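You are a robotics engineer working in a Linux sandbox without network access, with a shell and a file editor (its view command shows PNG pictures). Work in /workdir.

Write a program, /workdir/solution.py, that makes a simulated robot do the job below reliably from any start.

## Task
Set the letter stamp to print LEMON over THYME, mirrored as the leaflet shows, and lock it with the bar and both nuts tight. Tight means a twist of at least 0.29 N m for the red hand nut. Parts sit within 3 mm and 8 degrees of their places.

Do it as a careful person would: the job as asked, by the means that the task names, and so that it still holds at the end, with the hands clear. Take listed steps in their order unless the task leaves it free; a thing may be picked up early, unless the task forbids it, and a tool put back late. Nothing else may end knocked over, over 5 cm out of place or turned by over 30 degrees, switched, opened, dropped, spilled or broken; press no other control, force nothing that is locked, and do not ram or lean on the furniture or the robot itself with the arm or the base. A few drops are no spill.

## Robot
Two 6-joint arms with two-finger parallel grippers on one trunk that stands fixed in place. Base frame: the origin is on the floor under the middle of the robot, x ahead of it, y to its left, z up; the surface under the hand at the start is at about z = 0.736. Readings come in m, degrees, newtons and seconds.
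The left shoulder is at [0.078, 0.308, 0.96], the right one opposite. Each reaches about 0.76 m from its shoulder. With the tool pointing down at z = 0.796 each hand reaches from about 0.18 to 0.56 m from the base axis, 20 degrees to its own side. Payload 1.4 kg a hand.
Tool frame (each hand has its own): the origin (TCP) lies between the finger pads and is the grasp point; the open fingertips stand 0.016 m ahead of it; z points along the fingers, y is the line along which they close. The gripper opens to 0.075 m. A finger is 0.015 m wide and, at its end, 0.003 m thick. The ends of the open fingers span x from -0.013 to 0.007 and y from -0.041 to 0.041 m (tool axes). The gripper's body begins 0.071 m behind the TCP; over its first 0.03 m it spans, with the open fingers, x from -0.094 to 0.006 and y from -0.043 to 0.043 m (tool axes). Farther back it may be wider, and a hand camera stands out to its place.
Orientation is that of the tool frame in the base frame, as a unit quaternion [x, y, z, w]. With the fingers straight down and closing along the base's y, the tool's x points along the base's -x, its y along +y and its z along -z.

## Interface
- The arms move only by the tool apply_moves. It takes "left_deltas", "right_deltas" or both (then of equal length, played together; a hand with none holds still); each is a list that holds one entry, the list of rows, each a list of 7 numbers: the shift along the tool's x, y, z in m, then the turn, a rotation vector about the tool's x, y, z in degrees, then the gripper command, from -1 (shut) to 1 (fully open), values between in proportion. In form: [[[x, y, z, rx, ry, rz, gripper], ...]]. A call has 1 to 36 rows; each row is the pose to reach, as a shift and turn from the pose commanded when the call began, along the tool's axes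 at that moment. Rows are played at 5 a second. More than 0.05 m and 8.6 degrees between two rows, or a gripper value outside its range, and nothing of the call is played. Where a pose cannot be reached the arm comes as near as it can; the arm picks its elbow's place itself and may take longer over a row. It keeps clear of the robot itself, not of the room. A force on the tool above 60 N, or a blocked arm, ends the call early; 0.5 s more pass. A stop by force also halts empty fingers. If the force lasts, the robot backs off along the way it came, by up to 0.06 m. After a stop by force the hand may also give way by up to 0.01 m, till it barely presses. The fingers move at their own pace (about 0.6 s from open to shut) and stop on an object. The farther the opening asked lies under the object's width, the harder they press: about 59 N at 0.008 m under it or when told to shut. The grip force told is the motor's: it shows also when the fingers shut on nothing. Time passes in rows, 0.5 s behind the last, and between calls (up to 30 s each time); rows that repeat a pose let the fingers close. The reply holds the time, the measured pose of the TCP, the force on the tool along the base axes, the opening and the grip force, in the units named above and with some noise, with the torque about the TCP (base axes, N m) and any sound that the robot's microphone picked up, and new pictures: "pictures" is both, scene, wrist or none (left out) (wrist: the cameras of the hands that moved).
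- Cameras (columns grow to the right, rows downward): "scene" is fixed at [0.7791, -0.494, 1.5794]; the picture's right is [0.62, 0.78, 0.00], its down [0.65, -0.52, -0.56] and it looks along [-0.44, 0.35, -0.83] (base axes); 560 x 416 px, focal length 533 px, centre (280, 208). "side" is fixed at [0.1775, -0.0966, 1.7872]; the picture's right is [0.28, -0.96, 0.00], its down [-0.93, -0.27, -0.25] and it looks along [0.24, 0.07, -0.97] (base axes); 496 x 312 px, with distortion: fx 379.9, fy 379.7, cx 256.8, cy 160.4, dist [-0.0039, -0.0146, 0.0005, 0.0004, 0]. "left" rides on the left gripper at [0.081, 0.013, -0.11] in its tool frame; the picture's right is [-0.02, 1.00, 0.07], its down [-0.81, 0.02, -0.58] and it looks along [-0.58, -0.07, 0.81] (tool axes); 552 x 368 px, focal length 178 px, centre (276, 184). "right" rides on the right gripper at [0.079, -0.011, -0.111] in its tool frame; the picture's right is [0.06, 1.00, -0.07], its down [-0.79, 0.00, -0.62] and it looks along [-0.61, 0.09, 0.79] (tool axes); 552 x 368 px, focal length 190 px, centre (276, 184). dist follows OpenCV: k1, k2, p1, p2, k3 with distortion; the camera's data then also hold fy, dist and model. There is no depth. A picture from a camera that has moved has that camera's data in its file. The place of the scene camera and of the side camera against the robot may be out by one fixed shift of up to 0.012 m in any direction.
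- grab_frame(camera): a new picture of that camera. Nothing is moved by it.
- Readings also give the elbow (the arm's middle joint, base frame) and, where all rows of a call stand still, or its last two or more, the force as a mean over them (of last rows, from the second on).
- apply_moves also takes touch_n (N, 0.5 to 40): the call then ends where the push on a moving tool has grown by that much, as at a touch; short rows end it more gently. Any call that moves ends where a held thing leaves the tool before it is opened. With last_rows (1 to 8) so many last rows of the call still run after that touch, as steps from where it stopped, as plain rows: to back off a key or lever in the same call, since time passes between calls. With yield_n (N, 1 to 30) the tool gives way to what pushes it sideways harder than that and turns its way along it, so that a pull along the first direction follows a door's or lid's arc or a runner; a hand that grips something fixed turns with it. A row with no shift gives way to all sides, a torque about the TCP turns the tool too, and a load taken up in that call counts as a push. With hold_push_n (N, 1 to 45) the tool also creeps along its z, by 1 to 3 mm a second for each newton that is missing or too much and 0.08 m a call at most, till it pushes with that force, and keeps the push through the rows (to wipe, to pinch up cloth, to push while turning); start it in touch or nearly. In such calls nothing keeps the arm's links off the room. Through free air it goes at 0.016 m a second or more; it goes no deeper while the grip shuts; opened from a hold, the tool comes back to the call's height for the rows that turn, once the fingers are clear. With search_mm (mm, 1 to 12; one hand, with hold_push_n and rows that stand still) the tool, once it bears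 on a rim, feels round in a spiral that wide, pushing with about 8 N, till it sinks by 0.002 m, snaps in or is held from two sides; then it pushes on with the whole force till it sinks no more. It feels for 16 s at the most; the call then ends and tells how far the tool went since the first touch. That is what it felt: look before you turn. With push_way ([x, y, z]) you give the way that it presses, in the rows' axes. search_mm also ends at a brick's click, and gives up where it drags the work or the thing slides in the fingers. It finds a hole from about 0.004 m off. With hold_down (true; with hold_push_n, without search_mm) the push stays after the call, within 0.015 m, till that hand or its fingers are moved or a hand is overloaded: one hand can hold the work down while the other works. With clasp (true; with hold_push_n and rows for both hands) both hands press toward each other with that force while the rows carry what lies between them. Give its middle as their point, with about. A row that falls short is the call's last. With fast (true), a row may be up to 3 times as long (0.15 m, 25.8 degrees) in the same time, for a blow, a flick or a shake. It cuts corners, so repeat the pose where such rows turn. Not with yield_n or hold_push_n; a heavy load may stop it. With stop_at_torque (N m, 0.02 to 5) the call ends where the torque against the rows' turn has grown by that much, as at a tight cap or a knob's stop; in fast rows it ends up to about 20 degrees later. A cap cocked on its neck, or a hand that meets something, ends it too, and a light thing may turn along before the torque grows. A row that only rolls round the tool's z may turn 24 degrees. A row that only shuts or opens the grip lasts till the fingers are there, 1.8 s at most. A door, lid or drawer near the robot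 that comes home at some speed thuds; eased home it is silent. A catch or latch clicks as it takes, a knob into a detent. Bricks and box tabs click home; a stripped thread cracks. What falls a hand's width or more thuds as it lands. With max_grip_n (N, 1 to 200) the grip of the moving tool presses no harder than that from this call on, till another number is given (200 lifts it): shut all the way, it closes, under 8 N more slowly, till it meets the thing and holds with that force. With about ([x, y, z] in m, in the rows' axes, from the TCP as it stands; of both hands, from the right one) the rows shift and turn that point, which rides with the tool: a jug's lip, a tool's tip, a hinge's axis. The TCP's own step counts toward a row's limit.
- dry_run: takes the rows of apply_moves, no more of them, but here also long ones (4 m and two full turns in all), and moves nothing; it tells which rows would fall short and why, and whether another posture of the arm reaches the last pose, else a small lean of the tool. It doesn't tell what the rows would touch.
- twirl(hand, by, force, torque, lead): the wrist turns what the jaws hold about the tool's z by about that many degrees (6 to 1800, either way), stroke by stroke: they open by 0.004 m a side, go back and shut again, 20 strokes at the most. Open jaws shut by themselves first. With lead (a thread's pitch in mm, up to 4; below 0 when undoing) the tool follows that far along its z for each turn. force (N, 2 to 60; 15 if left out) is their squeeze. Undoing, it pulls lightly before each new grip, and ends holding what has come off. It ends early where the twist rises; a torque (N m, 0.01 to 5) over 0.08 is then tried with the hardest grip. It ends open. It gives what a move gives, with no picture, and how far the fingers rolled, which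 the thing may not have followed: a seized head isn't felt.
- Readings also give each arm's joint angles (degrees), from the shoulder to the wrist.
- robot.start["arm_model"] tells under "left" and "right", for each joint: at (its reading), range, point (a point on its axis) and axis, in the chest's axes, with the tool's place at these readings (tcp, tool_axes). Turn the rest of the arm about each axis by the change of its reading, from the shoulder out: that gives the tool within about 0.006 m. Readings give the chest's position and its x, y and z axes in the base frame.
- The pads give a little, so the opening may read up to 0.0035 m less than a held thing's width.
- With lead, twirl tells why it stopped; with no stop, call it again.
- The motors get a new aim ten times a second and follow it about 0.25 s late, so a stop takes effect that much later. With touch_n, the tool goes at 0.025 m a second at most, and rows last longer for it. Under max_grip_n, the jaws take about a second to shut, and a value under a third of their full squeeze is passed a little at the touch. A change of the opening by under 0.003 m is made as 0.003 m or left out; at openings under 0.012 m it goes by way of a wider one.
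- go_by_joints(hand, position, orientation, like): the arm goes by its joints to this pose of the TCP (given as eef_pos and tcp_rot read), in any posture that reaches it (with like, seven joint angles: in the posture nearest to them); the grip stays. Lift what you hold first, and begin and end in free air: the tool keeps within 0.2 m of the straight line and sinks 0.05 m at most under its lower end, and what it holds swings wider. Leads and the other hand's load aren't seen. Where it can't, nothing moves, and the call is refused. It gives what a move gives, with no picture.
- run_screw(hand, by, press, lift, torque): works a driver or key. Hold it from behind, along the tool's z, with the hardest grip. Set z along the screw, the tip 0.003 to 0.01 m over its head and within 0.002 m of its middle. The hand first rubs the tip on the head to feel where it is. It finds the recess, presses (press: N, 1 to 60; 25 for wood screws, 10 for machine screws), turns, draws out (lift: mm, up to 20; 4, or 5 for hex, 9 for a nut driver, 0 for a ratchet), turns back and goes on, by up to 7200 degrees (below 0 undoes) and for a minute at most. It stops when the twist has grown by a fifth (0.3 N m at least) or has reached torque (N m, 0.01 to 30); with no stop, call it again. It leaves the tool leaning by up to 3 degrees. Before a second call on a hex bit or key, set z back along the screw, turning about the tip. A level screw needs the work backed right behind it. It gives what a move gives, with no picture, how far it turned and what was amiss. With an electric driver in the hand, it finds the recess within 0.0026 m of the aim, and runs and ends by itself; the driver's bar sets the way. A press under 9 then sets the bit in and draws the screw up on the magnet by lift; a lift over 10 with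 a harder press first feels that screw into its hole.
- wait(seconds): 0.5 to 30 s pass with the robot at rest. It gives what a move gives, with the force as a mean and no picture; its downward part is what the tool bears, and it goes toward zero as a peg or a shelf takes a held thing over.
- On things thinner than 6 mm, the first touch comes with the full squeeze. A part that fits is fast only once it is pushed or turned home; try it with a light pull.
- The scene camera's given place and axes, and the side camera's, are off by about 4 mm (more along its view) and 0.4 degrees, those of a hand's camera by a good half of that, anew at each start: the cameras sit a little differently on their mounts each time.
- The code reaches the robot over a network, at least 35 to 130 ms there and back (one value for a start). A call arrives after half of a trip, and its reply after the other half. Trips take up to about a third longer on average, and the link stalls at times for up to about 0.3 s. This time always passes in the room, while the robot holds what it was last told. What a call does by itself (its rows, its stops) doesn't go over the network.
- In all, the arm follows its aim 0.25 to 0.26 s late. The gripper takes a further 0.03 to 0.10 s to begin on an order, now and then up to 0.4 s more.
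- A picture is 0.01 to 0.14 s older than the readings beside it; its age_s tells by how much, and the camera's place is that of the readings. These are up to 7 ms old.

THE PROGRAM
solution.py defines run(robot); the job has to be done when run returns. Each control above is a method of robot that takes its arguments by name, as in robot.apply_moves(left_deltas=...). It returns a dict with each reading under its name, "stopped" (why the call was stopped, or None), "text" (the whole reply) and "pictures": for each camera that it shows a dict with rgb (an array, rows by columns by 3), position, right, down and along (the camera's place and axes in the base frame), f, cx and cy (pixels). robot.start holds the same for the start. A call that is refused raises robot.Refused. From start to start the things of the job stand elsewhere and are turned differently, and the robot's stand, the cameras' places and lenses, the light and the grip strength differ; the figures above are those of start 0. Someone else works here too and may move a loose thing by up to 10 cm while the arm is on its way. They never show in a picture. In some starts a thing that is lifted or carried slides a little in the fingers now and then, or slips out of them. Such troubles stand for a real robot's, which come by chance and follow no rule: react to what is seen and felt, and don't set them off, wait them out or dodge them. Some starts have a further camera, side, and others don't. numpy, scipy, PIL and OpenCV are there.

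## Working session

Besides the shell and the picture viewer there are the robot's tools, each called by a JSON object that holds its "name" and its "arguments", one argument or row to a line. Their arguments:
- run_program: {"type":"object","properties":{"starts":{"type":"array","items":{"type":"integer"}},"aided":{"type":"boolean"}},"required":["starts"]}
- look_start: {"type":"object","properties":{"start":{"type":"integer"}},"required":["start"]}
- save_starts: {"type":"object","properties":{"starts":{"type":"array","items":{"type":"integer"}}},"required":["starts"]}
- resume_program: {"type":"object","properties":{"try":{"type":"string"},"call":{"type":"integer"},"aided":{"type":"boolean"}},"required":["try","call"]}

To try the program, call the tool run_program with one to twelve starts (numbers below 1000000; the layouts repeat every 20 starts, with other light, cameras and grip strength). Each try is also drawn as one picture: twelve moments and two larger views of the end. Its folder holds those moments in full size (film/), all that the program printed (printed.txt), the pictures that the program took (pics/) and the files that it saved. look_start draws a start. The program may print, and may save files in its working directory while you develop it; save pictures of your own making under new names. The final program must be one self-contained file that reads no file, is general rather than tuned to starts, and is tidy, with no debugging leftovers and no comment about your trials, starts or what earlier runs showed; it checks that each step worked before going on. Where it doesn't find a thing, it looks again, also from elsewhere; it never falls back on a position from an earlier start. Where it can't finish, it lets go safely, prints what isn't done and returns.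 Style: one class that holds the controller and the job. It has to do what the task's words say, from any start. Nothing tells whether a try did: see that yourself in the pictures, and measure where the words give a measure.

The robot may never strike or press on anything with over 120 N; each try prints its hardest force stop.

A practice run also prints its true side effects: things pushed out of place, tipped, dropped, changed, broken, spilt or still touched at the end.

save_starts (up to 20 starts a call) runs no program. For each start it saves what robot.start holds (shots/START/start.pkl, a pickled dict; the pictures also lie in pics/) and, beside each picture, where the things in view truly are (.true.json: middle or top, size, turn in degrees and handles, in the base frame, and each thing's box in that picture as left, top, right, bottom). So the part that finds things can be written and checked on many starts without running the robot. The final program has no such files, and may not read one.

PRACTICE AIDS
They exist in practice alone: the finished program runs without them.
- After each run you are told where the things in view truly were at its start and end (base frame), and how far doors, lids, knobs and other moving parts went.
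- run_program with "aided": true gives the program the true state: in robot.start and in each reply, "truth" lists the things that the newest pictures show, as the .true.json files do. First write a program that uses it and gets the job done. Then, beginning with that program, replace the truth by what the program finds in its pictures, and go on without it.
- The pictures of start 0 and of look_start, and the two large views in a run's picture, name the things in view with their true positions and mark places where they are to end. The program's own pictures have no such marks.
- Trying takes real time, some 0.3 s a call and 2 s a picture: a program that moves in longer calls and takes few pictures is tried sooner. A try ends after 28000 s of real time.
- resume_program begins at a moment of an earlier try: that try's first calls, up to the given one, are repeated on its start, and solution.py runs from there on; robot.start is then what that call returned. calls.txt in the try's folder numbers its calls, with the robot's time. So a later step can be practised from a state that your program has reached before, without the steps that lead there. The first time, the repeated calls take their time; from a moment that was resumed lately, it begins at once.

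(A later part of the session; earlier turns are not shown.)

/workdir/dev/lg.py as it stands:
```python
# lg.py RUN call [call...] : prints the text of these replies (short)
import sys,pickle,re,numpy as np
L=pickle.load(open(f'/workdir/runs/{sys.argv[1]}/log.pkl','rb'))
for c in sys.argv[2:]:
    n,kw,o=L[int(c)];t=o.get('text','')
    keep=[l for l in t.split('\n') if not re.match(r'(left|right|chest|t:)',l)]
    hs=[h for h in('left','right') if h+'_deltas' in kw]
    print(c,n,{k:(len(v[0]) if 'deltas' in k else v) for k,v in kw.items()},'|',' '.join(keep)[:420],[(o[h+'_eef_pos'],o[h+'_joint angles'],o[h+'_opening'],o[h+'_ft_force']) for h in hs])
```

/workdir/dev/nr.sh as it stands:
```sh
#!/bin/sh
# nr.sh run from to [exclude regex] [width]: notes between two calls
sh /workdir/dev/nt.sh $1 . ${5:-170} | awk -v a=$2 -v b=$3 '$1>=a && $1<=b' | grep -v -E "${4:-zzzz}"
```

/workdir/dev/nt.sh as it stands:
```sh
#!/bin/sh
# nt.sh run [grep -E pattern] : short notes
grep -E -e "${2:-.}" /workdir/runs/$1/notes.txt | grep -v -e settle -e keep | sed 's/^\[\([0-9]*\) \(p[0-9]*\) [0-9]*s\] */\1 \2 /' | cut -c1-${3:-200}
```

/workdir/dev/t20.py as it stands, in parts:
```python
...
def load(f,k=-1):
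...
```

View /workdir/dev/a.png

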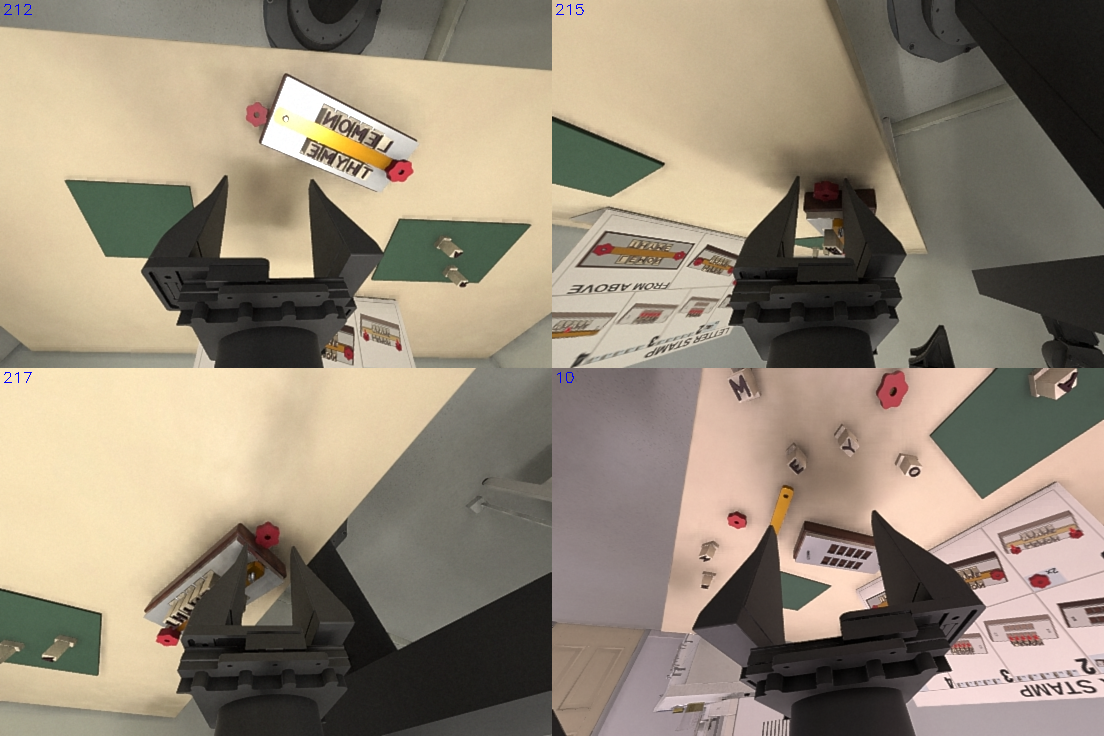

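```bash
cd /workdir; sh dev/nr.sh 043_start214 716 848 "confirm|near|load|stamp" 118 | tail -14; echo; grep -E "things" runs/043_start100/notes.txt | grep -o "nut:[^ ]*" | tr '\n' ' '; sh dev/nr.sh 043_start100 883 1005 "zzz" 100 | head; echo; sh dev/nr.sh 043_start104 800 900 "confirm|near" 135 | tail -32
```

```text
817 p208 stroke False 90 -0.01 22.7 [6.5 -6.2 4.3] true [0.1, 0.2, 0.2] yaw 100 tilt 0[(-80.0, 0)][]
825 p209 stroke False 90 -0.01 23 [6.4 -5 5.3] true [0.1, 0.2, 0.2] yaw -80 tilt 0[(-80.0, 0)][]
833 p210 stroke True 8.96 0 22.7 [-5 5.6 -0.8] true [-0.7, 1.3, -0.8] yaw -179 tilt 0[(-80.0, 0)][]
834 p210 step 12.96 0.25 [9.4 -5.7 5.8] [-0.7 -0.7 0.5]
835 p210 step 16.96 0.19 [-6.6 7.5 4.1] [-1.2 0.7 -0.3]
836 p210 step 20.96 0.22 [2.9 -4.2 4.1] [-0.5 -0.6 0.4]
837 p210 step 24.96 0.29 [8.5 -7.7 6.9] [-0.9 0 0.3]
838 p210 step 28.96 0.24 [7.9 -8.1 6.8] [-1.9 -1.1 0.5]
839 p210 step 32.96 0.32 [-8.9 7.1 4.2] [-0.6 -0.3 0.3]
840 p210 step 36.96 0.25 [6.7 -8 6.7] [-1.6 0.2 1]
841 p210 step 40.96 0.3 [6 -9.4 6.9] [-0.7 -0.6 0.1]
842 p210 step 44.96 0.32 [6.1 -8.5 7.7] [-0.3 -0.3 -0.4]
843 p210 step 48.96 0.46 [5.5 -8.3 7.6] [-1.2 0.3 0.4]
848 p211 TIGHT 0.46 true [-0.3, -0.3, -0.8] yaw 173 tilt 0[(-106.0, 0)][]

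nut:1.31(-6,2,10;1) 883 p212 TIGHT 0.44 true [0.9, 0.3, -0.1] yaw 159 tilt 0[(-74.0, 0)][]
886 p212 restated None [0.22 -0.58 2.2 0.23 0.06 -0.52]
1003 p268 GAVE UP no nut was found
1005 p268 cpu 261.54

828 p208 stamp [0.63 0.63] 0.82 [1.8 0.49 0.97 -0.95 0.1 0.11]
830 p208 touch -3.77 pressed 1.23 [0.2 -0.2 2.1]
831 p208 touch -4.16 pressed 4.84 [2.9 1 11.4]
833 p209 stamp [0.62 0.62] 0.82 [0.75 0.8 0.6 -0.86 0.07 0.05]
837 p209 touch 0.32 pressed 6.32 [5.7 0.9 14.2]
838 p210 tap [0 0] 0.32 [-1.7 3.2 8.5] true [-1.0, 1.3, 9.0] yaw 69 tilt 1[(-89.0, 0)][]
840 p211 stamp [0.64 0.64] 0.77 [-0.2 -0.81 0.85 -0.9 0.07 -0.21]
844 p211 touch 0.27 pressed 6.27 [3.9 0.3 12.6]
845 p212 tap [-0.59 0.54] 0.27 [-1.1 4.4 8.7] true [0.0, 2.3, 9.0] yaw 69 tilt 1[(-89.0, 0)][]
847 p213 stamp [0.63 0.63] 0.77 [-1.4 -0.49 0.45 -0.96 0.06 0.01]
851 p213 touch -0.48 pressed 5.52 [4.1 1.2 15.8]
852 p214 tap [0.1 -1.1] -0.48 [-3 5.4 8.2] true [-2.0, 3.4, 9.0] yaw 69 tilt 1[(-89.0, 0)][]
854 p215 stamp [0.64 0.64] 0.79 [0.23 0.54 -0.01 -0.77 0.08 -0.12]
858 p215 touch -0.02 pressed 5.98 [4.4 2.4 12.7]
859 p216 tap [0.84 1.1] -0.02 [-2.3 1.6 8.3] true [-1.0, 0.3, 9.0] yaw 69 tilt 1[(-89.0, 0)][]
861 p217 stamp [0.61 0.61] 0.78 [1.6 0.28 0.57 -0.93 0.07 0.21]
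865 p217 touch 0.43 pressed 6.43 [0.7 -0.5 11.4]
866 p218 tap [-1.6 -0.28] 0.43 [-0.25 5.7 8.7] true [1.1, 4.3, 9.0] yaw 69 tilt 1[(-89.0, 0)][]
868 p219 stamp [0.62 0.62] 0.76 [-2.5 -1.1 0.53 -0.89 0.11 -0.29]
872 p219 touch -0.05 pressed 5.95 [5 1.9 12.9]
873 p220 tap [1.5 -0.96] -0.05 [-4 5.2 8.5] true [-4.0, 3.4, 9.0] yaw 69 tilt 1[(-89.0, 0)][]
875 p221 stamp [0.65 0.65] 0.79 [2.3 1.5 0.18 -0.88 0.13 0.27]
879 p221 touch 0.17 pressed 6.17 [5.6 1.3 11.1]
880 p222 tap [-0.51 1.9] 0.17 [-0.79 1.9 8.6] true [1.0, 1.3, 9.0] yaw 69 tilt 1[(-89.0, 0)][]
882 p223 stamp [0.63 0.63] 0.76 [0.34 -0.4 0.4 -0.89 0.01 0.12]
886 p223 touch 0.47 pressed 6.47 [2.8 0.4 10.4]
887 p224 tap [-0.98 -1.9] 0.47 [-1.6 7.5 9.1] true [0.1, 5.3, 9.0] yaw 69 tilt 1[(-89.0, 0)][]
889 p225 stamp [0.63 0.64] 0.78 [-2.7 -0.66 -0.27 -0.9 0.16 -0.27]
893 p225 touch -0.21 pressed 5.79 [3.2 0.2 10.6]
894 p226 tap [2.1 0.78] -0.21 [-3.6 4.2 8.7] true [-4.0, 2.4, 9.0] yaw 69 tilt 1[(-89.0, 0)][]
896 p227 stamp [0.66 0.67] 0.79 [2 0.74 0.57 -0.89 0.08 0.13]
900 p227 touch 0 pressed 6 [5.5 0.4 10.9]
```

```bash
cd /workdir; grep -E "^\[(79[7-9]|80.|83.|84.|85.) " runs/043_start104/notes.txt | grep -E "settle|restated|plan" | cut -c1-190 | head -14; python dev/lg.py 043_start104 836 837 | cut -c1-220; for r in $(ls runs | grep 043_); do echo -n "$r: "; awk '/ tap /{n++} /FITTED .(bar|nut)|did not go in/{printf "%d ",n;n=0}' runs/$r/notes.txt; echo; done | paste - - -
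```

```text
[800 p200 1252s]   restated None [-0.36 0.34 3 0.24 0.04 -0.76]
[804 p202 1256s] plan nut right cost 2.04 take 2.04 grip 15 slack 10 tilt 0 direct
[808 p203 1266s]   settle [8.2 3.8 2.6] dq [0.12 2.1 5.2 -8.3 0.46 1.1] res [-0.39 0.61 -1.9 0.07 0.39 0.14] trim [0.06 -0.14 0.4 -0.22 0.13 -0.07]
[809 p203 1267s]   settle [7.8 3.5 3.1] dq [-0.39 0.61 -1.9 0.07 0.39 0.14] res [-0.37 -0.03 -0.73 -0.8 0.41 0.02] trim [-0 0.04 0.05 -0.21 0.16 -0.06]
[834 p209 1297s]   settle [-4.2 -0.18 -1.9] dq [0.31 -0.59 1.5 -1.1 -0.03 0.19] res [0.16 -0.65 1.6 -1.1 -0.06 0.15] trim [-0.3 0.21 -0.98 -0.38 0.2 -0.07]
[835 p209 1298s]   settle [-1.4 -0.29 -1.8] dq [0.16 -0.65 1.6 -1.1 -0.06 0.15] res [-0.01 -0.36 1 -1 -0.02 0.23] trim [-0.28 0.02 -0.63 -0.4 0.19 -0.06]
[836 p209 1300s]   settle [1.1 1.7 -0.31] dq [-0.01 -0.36 1 -1 -0.02 0.23] res [0.15 -0.18 0.26 -0.68 -0.09 0.15] trim [-0.28 -0.09 -0.28 -0.4 0.19 -0.03]
[841 p211 1305s]   settle [2 1.9 0.5] dq [0.09 0.21 -0 -1 0.07 0.15] res [0.06 -0.43 0.37 -0.93 -0.25 0.13] trim [-0.26 -0.15 -0.15 -0.4 0.18 -0.02]
[842 p211 1306s]   settle [2.6 1.4 -1.2] dq [0.06 -0.43 0.37 -0.93 -0.25 0.13] res [0.16 0.02 0.13 -0.94 0.18 0.11] trim [-0.25 -0.28 0.03 -0.4 0.16 -0.01]
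[843 p211 1308s]   settle [4.4 2 0.29] dq [0.16 0.02 0.13 -0.94 0.18 0.11] res [0.01 -0.06 -0.21 -0.8 -0.12 0.08] trim [-0.22 -0.27 0.1 -0.4 0.18 0]
[848 p213 1313s]   settle [3.5 1.7 -0.38] dq [-0.09 0.18 0.34 -1.4 -0.16 0.11] res [0.01 -0.06 -0.01 -0.9 -0.14 -0.02] trim [-0.22 -0.29 -0 -0.4 0.16 0.01]
[849 p213 1314s]   settle [1.8 0.78 -2.9] dq [0.01 -0.06 -0.01 -0.9 -0.14 -0.02] res [-0.04 0.47 -0.06 -0.66 -0.03 0.37] trim [-0.22 -0.31 -0.01 -0.4 0.15 0.01]
[850 p213 1315s]   settle [1.4 1.7 -1.1] dq [-0.04 0.47 -0.06 -0.66 -0.03 0.37] res [0.18 -0.03 0.23 -0.79 0.03 0.25] trim [-0.22 -0.16 -0.04 -0.4 0.15 0.05]
[855 p215 1321s]   settle [4.7 1.4 0.42] dq [0.06 -0 0.27 -1.1 -0.04 0.08] res [-0.05 0.16 -0.56 -0.44 -0.04 -0.03] trim [-0.2 -0.18 0.08 -0.4 0.15 0.07]
836 apply_moves {'right_deltas': 3, 'fast': True} |  [([0.3754, -0.1823, 0.8084], [18.9, 32.6, 0.0, 103.1, 43.4, 87.4, 2.0], 0.0264, [6.4, 1.9, -1.9])]
837 apply_moves {'right_deltas': 5, 'fast': True} |  [([0.3735, -0.1823, 0.8022], [19.1, 33.1, 0.0, 104.0, 42.0, 87.5, 2.0], 0.0264, [5.7, 0.9, 14.2])]
043_start100: 6 1 	043_start101: 1 2 11 	043_start102: 1 2 1 
043_start103: 14 2 1 	043_start104: 1 2 100 12 	043_start106: 1 1 1 
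043_start107: 7 22 3 	043_start113: 0 3 4 1 	043_start211: 1 6 1 
043_start214: 1 1 4 	043_start216: 3 2 1 	043_start217: 1 0 
```

```bash
cd /workdir; cat dev/drift.py; python dev/drift.py 043_start104 043_start101 043_start103 043_start211| cut -c1-260; python - <<'E'
import pickle
L=pickle.load(open('/workdir/runs/043_start104/log.pkl','rb'))
for k in (799,800,801,803,805,806): print(k,L[k][0],[x for x in L[k][2]['text'].split('\n') if not x.startswith(('left','right_tor','right_op','right_gr','right_el','chest','right_tcp'))][:6])
E
```

```text
# median settle residual (mm) per stretch of calls and hand; stopped calls
import sys,pickle,re,numpy as np
for d in sys.argv[1:]:
    L=pickle.load(open(f'/workdir/runs/{d}/log.pkl','rb'));out={'left':[], 'right':[]}
    hand=lambda k:'left' if 'left_deltas' in L[k][1] else 'right'
    R={int(m.group(1)):np.linalg.norm(list(map(float,m.group(2).split()))) for m in re.finditer(r'\[(\d+) p\d+ \d+s\]   settle \[(.*?)\]',open(f'/workdir/runs/{d}/notes.txt').read())}
    for h in out:
        seg=[];s=''
        for k,l in enumerate(L):
            if l[0]=='apply_moves' and hand(k)==h:
                if k in R: seg.append(R[k])
                if l[2]['stopped'] or 'out of reach' in l[2]['text']:
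                    s+=(f' {np.median(seg):.1f}({len(seg)})' if seg else '')+f' |{k} {str(l[2]["stopped"])[:12]}|';seg=[]
        print(d,h,s,f' {np.median(seg):.1f}({len(seg)})' if seg else '')
043_start104 left  1.4(14) |789 stopped in r| 
043_start104 right  3.5(457) |1789 stopped in r| 
043_start101 left  1.2(26) |945 stopped in r| |1032 stopped in r| 
043_start101 right  1.5(88) |809 stopped in r|  1.9(28)
043_start103 left  1.0(15) |868 stopped in r|  1.0(4)
043_start103 right  1.7(125) |1049 stopped in r| 
043_start211 left  1.6(27) |970 stopped in r| 
043_start211 right  1.4(95) |808 stopped in r|  1.2(5)
799 apply_moves ['t: 1251.1', 'right_eef_pos: [0.2863, -0.3365, 0.9454]', 'right_ft_force: [2.9, 1.0, -2.4]', 'right_joint angles: [-9.1, 0.3, 0.0, 112.1, 67.1, 88.3, -6.8]', "right joints allow a turn about the tool's z of: [130.0, -110.0]"]
800 go_by_joints ['t: 1251.9', 'right_eef_pos: [0.2862, -0.3366, 0.9454]', 'right_ft_force: [2.1, 0.5, -2.7]', 'right_joint angles: [-9.1, 0.3, 0.0, 112.1, 67.1, 88.3, -6.9]']
801 apply_moves ['t: 1254.1', 'right_eef_pos: [0.2862, -0.3366, 0.9454]', 'right_ft_force: [2.6, 0.6, -1.8]', 'right_joint angles: [-9.1, 0.3, 0.0, 112.1, 67.1, 88.3, -6.9]']
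803 apply_moves ['t: 1256.1', 'right_eef_pos: [0.2861, -0.3366, 0.9454]', 'right_ft_force: [1.9, 1.5, -1.6]', 'right_joint angles: [-9.1, 0.3, 0.0, 112.1, 67.1, 88.3, -6.9]']
805 apply_moves ['t: 1259.3', 'right_eef_pos: [0.286, -0.3367, 0.9454]', 'right_ft_force: [2.7, 1.0, -2.3]', 'right_joint angles: [-9.1, 0.3, 0.0, 112.1, 67.1, 88.3, -6.9]']
806 apply_moves ['t: 1263.6', 'right_eef_pos: [0.3127, 0.1476, 0.8236]', 'right_ft_force: [-2.6, -4.0, 0.2]', 'right_joint angles: [54.8, 61.5, 0.0, 47.9, 69.2, 87.2, 93.5]', "right joints allow a turn about the tool's z of: [20.0, -30.0]"]
```

```bash
cd /workdir && wc -l src/*.py && cat src/p5_job.py
```

```text
   108 src/p1_geom.py
   124 src/p2_shapes.py
   394 src/p3_vision.py
   203 src/p4_plan.py
   225 src/p5_job.py
   327 src/p6_look.py
   229 src/p7_plan.py
   502 src/p8_do.py
  2112 total


# ---------------------------------------------------------------- the controller and the job

OPEN, SHUT = 0.075, 0.0
FINGER_ROOM = 0.016
ROUGH_TABLE_HEIGHT = 0.736
TRAVEL_HEIGHT = 0.072
GROUND_CELL = 0.004
RELAY_COST = 4.0
TIGHT = 0.42
PATIENCE = 6000
PARK = {hand: shift(0.28, 1.15 * ARM_BASE[hand][1], 0.95) @ DOWN for hand in HANDS}


class StampSetter:
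    """A step that meets a setback raises InterruptedError and is begun again; RuntimeError gives the job up."""

    def __init__(self, robot):
        self.robot, self.reply = robot, robot.start
        self.table, self.scale = ROUGH_TABLE_HEIGHT, 1.0
        self.things, self.fitted, self.tight, self.arms = [], (), (), {}
        self.stamp = self.berth = self.ground = self.middle = None
        self.limits, self.relays, self.burdens = (0.5, -0.4, 0.4), 0, {}
        for hand in HANDS:
            mount = inv(self.read_pose(hand)) @ camera_pose(robot.grab_frame(camera=hand)["pictures"][hand])
            self.arms[hand] = SimpleNamespace(aim=self.read_pose(hand), opening=OPEN, given_mount=mount, parked=False,
                                              errors=np.zeros(len(ERROR_SPREAD)), trim=np.zeros(6), adrift=False,
                                              load=None, failed_grasps=[])

    # ------------------------------------------------------------ readings

    def read_pose(self, hand):
        pose = shift(*self.reply[hand + "_eef_pos"])
        pose[:3, :3] = Rotation.from_quat(self.reply[hand + "_tcp_rot"]).as_matrix()
        return pose

    def true_pose(self, hand, joints):
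        return forward(hand, joints + joint_error(self.arms[hand].errors, joints))

    def tool(self, hand):
        return self.true_pose(hand, inverse(hand, self.read_pose(hand)))

    def joints_for(self, hand, poses):
        joints, errors = inverse(hand, poses), self.arms[hand].errors
        return joints - joint_error(errors, joints - joint_error(errors, joints))

    def mount(self, hand):
        arm = self.arms[hand]
        return arm.given_mount @ from_vector(arm.errors[10:] * VECTOR_UNIT)

    def size_of(self, name):
        return np.multiply(SIZE[kind_of(name)], self.scale * MM)

    def corners_of(self, name, margin=0.0):
        length, width, height = self.size_of(name)
        return np.array([(*p, z) for p in rectangle(length + 2 * margin, width + 2 * margin) for z in (-margin, height + margin)])

    def seat_pose(self, seat, stamp=None):
        return (self.stamp.pose if stamp is None else stamp) @ shift(*np.multiply(seat[1:], self.scale * MM))

    def pending(self):
        """The seats that are not done with, in their order."""
        return [seat for seat in SEATS if seat not in (self.tight if seat[0] == "nut" else self.fitted)]

    def look(self, hand):
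        """A picture from a hand's camera, without the fingers and the gripper's body."""
        tool, opening = self.tool(hand), self.reply[hand + "_opening"]
        view = make_view(self.robot.grab_frame(camera=hand)["pictures"][hand], tool @ self.mount(hand))
        body = list(product((-0.09, 0.014), (-0.048, 0.048), (-0.066, -0.16)))
        for corners in (finger_corners(-1, opening), finger_corners(1, opening), body):
            hide(view, apply(tool, corners))
        view.hand, view.joints = hand, inverse(hand, self.read_pose(hand))
        return view

    # ------------------------------------------------------------ moving

    def play(self, hand, joints, **options):
        """Runs through rows of joint angles; False if one of the stops in `options` ended them early."""
        arm = self.arms[hand]
        poses = forward(hand, np.clip(joints + arm.trim, JOINT_LOW - 4, JOINT_HIGH + 4))
        for first in range(0, len(poses), 36):
            part = poses[first:first + 36]
            rows = [[*row, 2 * arm.opening / OPEN - 1] for row in to_vector(inv(arm.aim) @ part).tolist()]
            self.reply = self.robot.apply_moves(**{hand + "_deltas": [rows]}, fast=not options, **options)
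            ended = self.reply["stopped"] or "out of reach" in self.reply["text"]
            arm.aim, arm.adrift, arm.parked = self.read_pose(hand) if ended else part[-1], arm.adrift or ended, False
            if arm.load and self.reply[hand + "_opening"] < 0.4 * arm.load.width:
                raise InterruptedError("the load slipped out")
            if ended and not options:
                raise InterruptedError(self.reply["stopped"] or "out of reach")
            if ended:
                return False
        return True

    def restate_aim(self, hand):
        """After a stop it is only roughly known where the arm aims; this makes it exact again."""
        arm = self.arms[hand]
        with suppress(self.robot.Refused):
            self.reply = self.robot.go_by_joints(
                hand=hand, position=arm.aim[:3, 3].tolist(), like=list(self.reply[hand + "_joint angles"]),
                orientation=Rotation.from_matrix(arm.aim[:3, :3]).as_quat().tolist())
            arm.adrift = self.reply["stopped"]
        note("  restated", arm.adrift, to_vector(inv(arm.aim) @ self.read_pose(hand)) / VECTOR_UNIT)

    def set_fingers(self, hand, opening):
        """Opens or shuts the fingers, with the arm's aim eased to where the arm is."""
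        arm, joints = self.arms[hand], inverse(hand, self.read_pose(hand))
        if norm((arm.aim - self.read_pose(hand))[:3, 3]) > 0.002 and opening > arm.opening:
            self.play(hand, [joints])
        arm.opening = opening
        self.play(hand, [joints, joints])

    def follow(self, hand, poses, **options):
        """Moves the tool through poses; each joint's aim leads by what its friction and its delay (in rows) hold it back."""
        joints = self.joints_for(hand, np.concatenate([[self.tool(hand)], poses, poses[-1:]]))
        steps = np.diff(joints, axis=0)
        lead = JOINT_FRICTION * np.clip(steps[:-1] / 0.002, -1, 1) + JOINT_DELAY * steps[1:]
        return self.play(hand, joints[1:-1] + lead, **options)

    def glide(self, hand, *goals, speed=0.06):
        """Moves the tool along straight lines."""
        lines = []
        for begin, end in zip((self.tool(hand), *goals), goals):
            way = norm(to_vector(inv(begin) @ end) * [1, 1, 1, MM, MM, MM])
            lines.append(between(begin, end, ease(round(2.5 + 5 * way / speed))[1:]))
        self.follow(hand, np.concatenate(lines))

    def settle(self, hand, goal, tolerance=0.001):
        """Brings the tool to a pose in free air, learning how far its joints rest off their aims; gives the miss."""
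        arm = self.arms[hand]
        for _ in range(3):
            q0 = inverse(hand, self.read_pose(hand))  #dev
            self.glide(hand, goal)
            short = self.joints_for(hand, goal) - inverse(hand, self.read_pose(hand))
            note("  settle", (goal - self.tool(hand))[:3, 3] * 1000, "dq", self.joints_for(hand, goal) - q0, "res", short, "trim", arm.trim)
            arm.trim = np.clip(arm.trim + TRIM_GAIN * short.clip(-0.7, 0.7), -2 * TRIM_GAIN, 2 * TRIM_GAIN)
            miss = norm((goal - self.tool(hand))[:3, 3])
            if miss < tolerance:
                break
        return miss

    def riding_points(self, hand):
        """Outermost points of a hand and of its load, in the tool's frame."""
        arm = self.arms[hand]
        parts = [HAND_OUTLINE, finger_corners(-1, arm.opening), finger_corners(1, arm.opening)]
        if arm.load:
            parts.append(apply(arm.load.held, self.corners_of(arm.load.name)))
        return np.concatenate(parts)

    def raised(self, hand, pose):
        """The pose above this one from which a hand may travel; where room is short there, it lies a little aside."""
        rise, offsets = max(0.0, self.table + TRAVEL_HEIGHT - lowest(pose, self.riding_points(hand))), spiral(0.003, 1000)
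        poses = shift(*offsets.T, rise) @ pose
        return poses[(strain(hand, self.joints_for(hand, poses)) + norm(offsets, axis=1) / 0.035).argmin()]

    def rise(self, hand):
        tool = self.tool(hand)
        above = self.raised(hand, tool)
        way = (above - tool)[:3, 3]
        if way[2] > 0.005:
            clear = [shift(z=min(way[2], 0.03)) @ tool] if norm(way[:2]) > 0.004 else []
            self.glide(hand, *clear, above, speed=0.1)

    def travel(self, hand, goal):
        """Goes by the joints to a pose in free air, clear of the trunk and no lower than the straight line."""
        if goal is not PARK[hand]:
            self.park(other_than(hand))
        self.rise(hand)
        if self.arms[hand].adrift:
            self.restate_aim(hand)
        begin, end = inverse(hand, self.arms[hand].aim), self.joints_for(hand, goal)
        for count in range(2, 80):
            share = ease(count)
            poses = self.true_pose(hand, begin + share[:, None] * (end - begin))
            low = lowest(poses, self.riding_points(hand))
            poses[:, 2, 3] += np.maximum(low[0] + share * (low[-1] - low[0]) - low, 0)
            poses[:, 0, 3] += np.maximum(0.015 - trunk_room(hand, self.joints_for(hand, poses)), 0)
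            steps = to_vector(inv(poses[:-1]) @ poses[1:])
            if max(norm(steps[:, :3], axis=1).max() / 0.05, norm(steps[:, 3:], axis=1).max() / 21) < min(count / 7, 1)**2:
                break
        self.play(hand, self.joints_for(hand, np.concatenate([poses[1:], poses[-1:]])))

    def move_over(self, hand, pose):
        self.travel(hand, self.raised(hand, pose))

    def park(self, hand):
        if not self.arms[hand].parked:
            self.travel(hand, PARK[hand])
            self.arms[hand].parked = True

    def in_bounds(self, hand, poses):
        """Whether the hand keeps off the other hand, the table and whatever stands round the things."""
        x, y, z = np.moveaxis(carry_points(poses, HAND_OUTLINE), -1, 0)
        far, right, left = self.limits
        return ((x < far + 0.3 * (z - self.table)) & (y > right) & (y < left)
                & (y * np.sign(ARM_BASE[hand][1]) > -0.22) & (z > self.table)).all(-1)

    def widen_limits(self, *places):
        for x, y, _ in places:
            far, right, left = self.limits
            self.limits = max(far, x + 0.025), min(right, y - 0.08), max(left, y + 0.08)

    def view_from_above(self, hands, spot, distance, floor, roll=None):
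        """A picture of a spot by the hand that is best placed, with no part of it under `floor`; None if out of reach."""
        tilts, rolls, ahead, aside = grid(range(-20, 61, 10), range(-100, 101, 20), (5, 15, 25), range(-45, 46, 15))
        choices = []
        for hand in hands:
            poses = turn(2, heading(spot - ARM_BASE[hand])) @ turn(1, -tilts) @ turn(2, rolls) @ DOWN
            rays = (poses @ turn(1, -ahead) @ turn(0, aside))[:, :3, 2]
            poses[:, :3, 3] = spot - poses[:, :3, :3] @ self.mount(hand)[:3, 3]
            away = (self.table + floor - lowest(poses, self.riding_points(hand))) / np.maximum(-rays[:, 2], 1e-3)
            away = np.maximum(away, distance)
            poses[:, :3, 3] -= rays * away[:, None]
            change = rolls - (-inverse(hand, self.arms[hand].aim)[5] if roll is None else roll)
            cost = (5 * away + 5 * (1 + rays[:, 2]) + abs(change) / 120 + (aside / 60)**2 + ((ahead - 15) / 25)**2
                    + 0.2 * strain(hand, self.joints_for(hand, poses)) + np.where(self.in_bounds(hand, poses), 0, np.inf))
            choices.append((cost.min(), hand, poses[cost.argmin()]))
        cost, hand, pose = min(choices)
        if np.isinf(cost):
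            return None
        self.rise(hand)
        self.arms[hand].opening = SHUT if self.arms[hand].load else OPEN
        self.travel(hand, pose)
        return self.look(hand)
```

```bash
cd /workdir && sed -n 1,330p src/p8_do.py
```

```text
    # ------------------------------------------------------------ picking up and putting down

    def contact_height(self, hand, aimed):
        """How far above the pose aimed at lies what the tool presses on; the readings miss a fifth of the arm's give."""
        return 1.25 * (self.tool(hand) - aimed)[2, 3]

    def touch_down(self, hand, pose, depths=(0.005, 0.009, 0.013)):
        """Lowers the tool past the pose at which it should touch; gives how far above that pose it did."""
        for depth in depths:
            self.glide(hand, shift(z=-depth) @ pose, speed=0.025)
            pressed = self.contact_height(hand, shift(z=-depth) @ pose)
            note("  touch", (pressed - depth) * 1000, "pressed", pressed * 1000, self.reply[hand + "_ft_force"])
            if pressed > 0.003:
                break
        return pressed - depth

    def check_load(self, view):
        """Finds in a picture how the load sits between the fingers."""
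        load = self.arms[view.hand].load
        in_tool = altered(view, pose=self.mount(view.hand))
        spread = [0.1, 1, 0.1, 0.1, 0.1, 0.3] if load.name == "bar" else [3, 0.5, 0.3, 0.1, 0.1, 0.1]
        matches = [match_part(in_tool, load.name, self.scale, shift(slide) @ load.held, spread, (2, 1))
                   for slide in ((0,) if load.name == "bar" else (0, -0.004, 0.004))]
        match = max(matches, key=lambda match: match.score + match.strokes - 40 * abs(match.pose - load.held)[0, 3])
        note("  load", match.score, to_vector(shift(z=-PAD) @ match.pose @ inv(load.held) @ shift(z=PAD)) / VECTOR_UNIT, match.strokes, match.outline)
        snap(match, "load")  #dev
        if match.score > (0.75 if load.name == "nut" else 0.3):
            load.held = match.pose

    def close_in(self, hand, thing, grip, height, least):
        """Takes a look at a thing and moves to that height over its grip; gives the camera's pose."""
        view = self.look(hand)
        if thing is self.stamp:
            self.require_stamp(view)
        elif self.confirm(view, thing) < least:
            thing.checked = False
            raise InterruptedError("a part was not in its place")
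        if self.settle(hand, shift(z=height) @ thing.pose @ grip, 0.0015 + height / 5) > 0.008 + height / 5:
            raise InterruptedError("the hand was hindered")
        return view.pose

    def pick(self, thing, plan):
        """Closes in on a thing by sight, feels for the surface under it if there is room, and lifts it."""
        hand, arm, grip = plan.hand, self.arms[plan.hand], turn(2, plan.slack) @ plan.grip
        opening = self.opening_for(thing, plan.width)
        low = lowest(thing.pose @ grip, finger_corners(1, 0)) - lowest(thing.pose, self.corners_of(thing.name))
        feel = low < 0.008 or self.feeling_effort(hand, thing.pose @ grip[None], thing, opening) < 12 and thing is not self.stamp
        arm.failed_grasps.append(thing.pose @ grip)
        arm.opening = OPEN
        self.move_over(hand, thing.pose @ grip)
        arm.opening = opening if feel else plan.width + FINGER_ROOM
        self.close_in(hand, thing, grip, 0.025, 0.3)
        eye = self.close_in(hand, thing, grip, max(0.007 - low, 0), 0.12)
        if feel:
            self.glide(hand, shift(z=0.007 - low) @ thing.pose @ grip)
            thing.pose = along_ray(thing.pose, eye, self.touch_down(hand, shift(z=-low) @ thing.pose @ grip))
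            self.glide(hand, shift(z=max(0.003 - low, 0)) @ thing.pose @ grip)
            self.close_in(hand, thing, grip, max(0.001 - low, 0), 0)
        tool = self.tool(hand)
        self.set_fingers(hand, SHUT)
        thing.held, thing.width = inv(tool) @ thing.pose @ turn(2, plan.slack), plan.width
        thing.held[1, 3] = inv(plan.grip)[1, 3]
        note("  grip", self.reply[hand + "_opening"] * 1000, plan.width * 1000, self.reply[hand + "_grasp_force"], (thing.held - inv(plan.grip))[:3, 3] * 1000)
        if not -0.004 < self.reply[hand + "_opening"] - plan.width < 0.0025:
            self.set_fingers(hand, plan.width + FINGER_ROOM)
            thing.checked = False
            raise InterruptedError("the grip missed")
        arm.load, thing.trust = thing, 1.0
        arm.failed_grasps.pop()
        if thing is not self.stamp:
            self.rise(hand)
            self.check_load(self.look(hand))

    def rake_in(self, thing):
        """Draws a part that can't be gripped where it lies nearer to an arm."""
        plan = self.plan_rake(thing)
        self.arms[plan.hand].opening = SHUT
        self.move_over(plan.hand, thing.pose @ plan.grip)
        for height, least in ((0.025, 0.3), (0.01, 0)):
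            self.close_in(plan.hand, thing, plan.grip, height, least)
        pose = thing.pose @ plan.grip
        pose = shift(z=self.touch_down(plan.hand, pose) - 0.005) @ pose
        self.glide(plan.hand, shift(*plan.way) @ pose, speed=0.03)
        self.rise(plan.hand)
        thing.pose, thing.checked = shift(*plan.way) @ thing.pose, False

    def release(self, hand, room=FINGER_ROOM):
        arm = self.arms[hand]
        load, arm.load = arm.load, None
        load.pose = self.tool(hand) @ load.held
        self.set_fingers(hand, load.width + room)
        self.rise(hand)
        self.set_fingers(hand, OPEN)

    def set_down(self, hand, spot):
        load = self.arms[hand].load
        self.move_over(hand, spot @ inv(load.held))
        view = self.look(hand)
        self.check_load(view)
        self.check_spot(view, load, spot)
        self.settle(hand, shift(z=0.007) @ spot @ inv(load.held), 0.003)
        height = self.touch_down(hand, spot @ inv(load.held))
        self.glide(hand, shift(z=height - 0.001) @ spot @ inv(load.held))
        self.release(hand)
        load.pose[2, 3] = spot[2, 3]
        load.checked = self.confirm(self.look(hand), load) > 0.3 and load.name != "?"

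    def put_aside(self, hand):
        """Puts the load down in the best free place."""
        load = self.arms[hand].load
        spots, costs = self.resting_places(load)
        costs = costs + self.effort(hand, spots @ inv(load.held))
        best = np.argsort(costs)[:100]
        costs = costs[best] + self.crowding(spots[best] @ inv(load.held), load.width + FINGER_ROOM, load)
        if not np.isfinite(costs).any():
            raise RuntimeError(f"there is no room to put the {load.name} down")
        self.set_down(hand, spots[best[costs.argmin()]])

    def require_stamp(self, view):
        """Makes sure that the stamp is still about where it was, and finds how the load sits."""
        before, hand = self.stamp.pose, view.hand
        if self.arms[hand].load:
            self.check_load(view)
        if not self.locate_stamp(view):
            self.search_stamp(hand)
        elif norm((self.stamp.pose - before)[:3, 3]) < 0.02:
            return
        raise InterruptedError("the stamp was not in its place")

    def arrange_stamp(self):
        """True if the stamp is within good reach; else clears a part out of its way or moves it."""
        pending = self.pending()
        urgent = pending[:1] if pending[0] in TYPE_SEATS else pending
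        handy = all(self.seat_effort(seat, self.stamp.pose[None]).min() < 2.5 for seat in urgent)
        if self.fitted and handy and not self.overhangs():
            return True
        plan = self.choose_berth()
        if plan.hand is None:
            return True
        obstacles = sorted(self.in_the_way(plan.spot), key=lambda thing: thing.checked)
        if not obstacles:
            self.move_stamp(plan)
        elif not obstacles[0].checked:
            self.examine(obstacles[0])
        else:
            self.clear_away(obstacles[0])
        return False

    def clear_away(self, thing):
        """Moves a part out of the stamp's way; if that is much harder than was reckoned, the stamp's place is chosen anew."""
        seat = next(seat for seat in SEATS if kind_of(seat[0]) == kind_of(thing.name))
        plan = self.plan(thing, seat, direct=False)
        if plan.cost > 5 * self.burden_of(thing):
            self.burdens[thing.name] = plan.cost / 3
        else:
            self.pick(thing, plan)
            self.set_down(plan.hand, plan.spot)

    def move_stamp(self, plan):
        self.check_spot(self.view_from_above([plan.hand], plan.spot[:3, 3], 0.24, TRAVEL_HEIGHT) or self.look(plan.hand), self.stamp, plan.spot)
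        self.pick(self.stamp, plan)
        path = self.stamp_path(plan.spot) @ inv(self.stamp.held)
        if BAR_SEAT in self.fitted:
            self.glide(plan.hand, *shift(z=-0.002) @ path[::4], speed=0.04)
        else:
            self.glide(plan.hand, *shift(z=0.018) @ path[::4], speed=0.05)
            self.touch_down(plan.hand, path[-1])
        self.release(plan.hand)
        self.require_stamp(self.look(plan.hand))

    # ------------------------------------------------------------ fitting the parts

    def load_offset(self, hand, seat):
        """Shift and turn of the load from its seat."""
        return to_vector(inv(self.seat_pose(seat)) @ self.tool(hand) @ self.arms[hand].load.held)

    def guide(self, hand, *poses, speed=0.025):
        """Moves the load along straight lines."""
        self.glide(hand, *(pose @ inv(self.arms[hand].load.held) for pose in poses), speed=speed)

    def gauge_load(self, hand, pose):
        """Rests the load in a pose, to learn how far it is from the camera; False if it finds no rest there."""
        load = self.arms[hand].load
        self.guide(hand, shift(z=0.007) @ pose, speed=0.06)
        height, tool = self.touch_down(hand, pose @ inv(load.held), (0.005, 0.009)), self.tool(hand)
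        rests = -0.0065 < height < 0.01
        if rests:
            load.held = inv(tool) @ along_ray(tool @ load.held, tool @ self.mount(hand), -height)
        return rests

    def aim_at(self, hand, seat, loose=()):
        """Renews the stamp's pose from close by, but keeps the height at which the seat was felt."""
        felt = self.seat_pose(seat)[2, 3]
        self.locate_stamp(self.look(hand), loose)
        self.stamp.pose = shift(z=felt - self.seat_pose(seat)[2, 3]) @ self.stamp.pose

    def press_along(self, hand, poses):
        """Moves the load through poses; gives the height at which it ends."""
        path = poses @ inv(self.arms[hand].load.held)
        self.follow(hand, path[1:])
        return poses[-1, 2, 3] + self.contact_height(hand, path[-1])

    def insert_block(self, hand, seat, attempt):
        """Dips one corner of the tilted block into the pocket, slides it into the pocket's corner and rights it there.

        That pushes the stamp a little toward the corner's side, so the side with more room is taken.
        """
        def poses(side, *steps):
            return self.seat_pose(seat) @ [dipped(self.scale, side, *step) for step in steps]

        def cost(side):
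            pushed = self.stamp.pose @ shift(y=0.008 * side)
            room = min(self.footing_of(pushed), self.room_at(self.rim_of(pushed), self.stamp).min(), 0.03)
            inward = side * seat[2] < 0
            return (self.effort(hand, poses(side, (0, 0, 0)) @ inv(load.held))[0]
                    + (-1)**attempt * (inward * (1.5 if len(self.fitted) > 4 else 0.2) + ((0.03 - room) / 0.015)**2))

        load = self.arms[hand].load
        side = min((-1, 1), key=cost)
        on_rim = self.seat_pose(seat) @ shift(-0.009, 0.005 * np.sign(seat[2]), POCKET_DEPTH * self.scale * MM)
        self.guide(hand, shift(z=0.032) @ on_rim, speed=0.08)
        if not self.gauge_load(hand, on_rim):
            return False
        self.guide(hand, shift(z=0.005) @ on_rim, *poses(side, (0, 4, 5)), speed=0.04)
        self.aim_at(hand, seat)
        path = poses(side, *insertion((3.5, 2, 5, 3.5, 0.5)[attempt]))
        self.settle(hand, path[0] @ inv(load.held), 0.0015)
        height = self.press_along(hand, path) - self.seat_pose(seat)[2, 3]
        note("  insert", side, height * 1000, self.load_offset(hand, seat) / VECTOR_UNIT, self.reply[hand + "_ft_force"], "attempt", attempt)
        return abs(height) < 0.004

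    def stud_top(self, hand, seat):
        """Pose of the top of the stud that a part goes onto first, turned as the part is then."""
        top = self.seat_pose((None, seat[1] or STUD_X, 0, PLATE + STUD))
        return upright(hand, top) if seat[0] == "nut" else top

    def hook_on(self, hand, seat, hole=0.0, pitch=0.0):
        """Taps the load on the stud, beside its hole and then in a spiral round it; True once it has sunk onto the stud."""
        def poised(x, y):
            return self.stud_top(hand, seat) @ turn(1, pitch) @ shift(x - hole, y)

        self.guide(hand, shift(z=0.012) @ poised(0, 0), speed=0.06)
        self.aim_at(hand, seat)
        if not self.gauge_load(hand, poised(0.005 + hole / 16, 0)):
            return False
        level, grip = 0.0, inv(self.arms[hand].load.held)
        for offset in spiral(0.8 * MM, 20) - [pitch * 0.1 * MM, 0]:
            self.glide(hand, shift(z=0.007) @ self.tool(hand), shift(z=level + 0.007) @ poised(*offset) @ grip)
            self.aim_at(hand, seat)
            self.settle(hand, shift(z=level + 0.005) @ poised(*offset) @ grip, 0.0015)
            rise = self.touch_down(hand, shift(z=level) @ poised(*offset) @ grip, [0.006])
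            note("  tap", offset * 1000, rise * 1000, self.load_offset(hand, seat)[:3] * 1000, spy(self, hand, seat))
            if rise < -0.0018:
                self.aim_at(hand, seat)
                miss = (self.tool(hand) @ inv(grip) @ shift(hole) - self.stud_top(hand, seat))[:2, 3]
                note("  miss", miss * 1000)
                return norm(miss) < 0.007
            level += rise if rise > 0.002 else rise / 2
        return False

    def feel(self, hand, pose, most=0.0):
        """How far above a pose the shut fingertips touch something that stands `most` above it at the most."""
        self.arms[hand].opening = SHUT
        self.move_over(hand, pose)
        self.settle(hand, shift(z=most + 0.008) @ pose, 0.002)
        return self.touch_down(hand, pose, np.arange(0.005 - most, 0.016, 0.005))

    def rub_home(self, hand):
        """Rubs with the fingertips on the far end of the bar until it lies as low as the plate beside it says it should."""
        beside = self.on_far_end() @ shift(0.016, [-0.022, 0.022], self.size_of("bar")[2])
        pose = shift(z=self.feel(hand, beside[self.effort(hand, beside).argmin()])) @ self.on_far_end()
        height, angles = self.feel(hand, pose, STUD * MM), np.linspace(0, 4 * np.pi, 21)
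        for radius in (0.004, 0.004, 0.006, 0.006, 0.008, 0.008):
            note("  bar end", height * 1000)
            if height < 0.003:
                break
            self.follow(hand, shift(radius * np.cos(angles), radius * np.sin(angles), height - 0.004) @ pose)
            height += self.touch_down(hand, shift(z=height) @ pose, np.arange(0.005, height + 0.012, 0.006))
        return -0.005 < height < 0.003

    def lay_bar(self, hand, seat, attempt):
        """Hooks the held end of the bar onto its stud and lowers the bar between the rows."""
        hole = STUD_X * self.scale * MM
        if not self.hook_on(hand, seat, hole, BAR_PITCH):
            return False
        for steps, short in ((SINKING, 0.005), (wobble(LOWERING, [3.5, 0, 0, 0, 0], 14), 0.012)):
            path = hooked(self.stud_top(hand, seat), hole, *steps.T)
            height = self.press_along(hand, path) - path[-1, 2, 3]
            note("  lower", height * 1000, self.load_offset(hand, seat) / VECTOR_UNIT, self.reply[hand + "_ft_force"], spy(self, hand, seat))
            if height > short:
                raise InterruptedError("the bar did not go down")
        return True

    def on_far_end(self, stamps=None):
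        """The tool's pose in which the fingertips rest on the far end of the seated bar."""
        return self.seat_pose((None, -56, 0, PLATE + SIZE["bar"][2]), stamps) @ DOWN @ shift(z=-TIP)

    def start_nut(self, hand, seat, attempt):
        """Sets the nut on its stud and turns it a little under light pressure, so that the thread takes."""
        if not self.hook_on(hand, seat):
            return False
        self.press_along(hand, upright(hand, shift(z=-0.009) @ self.stud_top(hand, seat), 30 * ease(8)))
        note("  started", spy(self, hand, seat))
        return True

    def is_seated(self, hand, seat):
        """Whether the part that has just been let go is in its seat: the bar is felt, the others are looked at."""
        if seat[0] == "bar":
            self.aim_at(hand, seat, (seat,))
            return self.rub_home(hand)
        for roll in (None, 0, 70, -70):
            view = self.look(hand) if roll is None else self.view_from_above(
                [hand], self.seat_pose(seat)[:3, 3], 0.18, TRAVEL_HEIGHT, roll)
            if view and self.locate_stamp(view, (seat,)):
                if shows_part(view, seat[0], self.seat_pose(seat), self.scale):
                    return True
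                note("  letter not read", roll)
        return False

    def take_back(self, hand, thing, seat):
        """Grips a part again that is not in its seat as it should be."""
        self.rise(hand)
        self.arms[hand].opening = thing.width + 0.01
        self.move_over(hand, self.seat_pose(seat) @ inv(thing.held))
        self.aim_at(hand, seat, (seat,))
        for height in (0.02, 0):
            self.settle(hand, self.seat_pose(seat) @ shift(z=height) @ inv(thing.held), 0.002)
        self.set_fingers(hand, SHUT)
        self.arms[hand].load = thing
```

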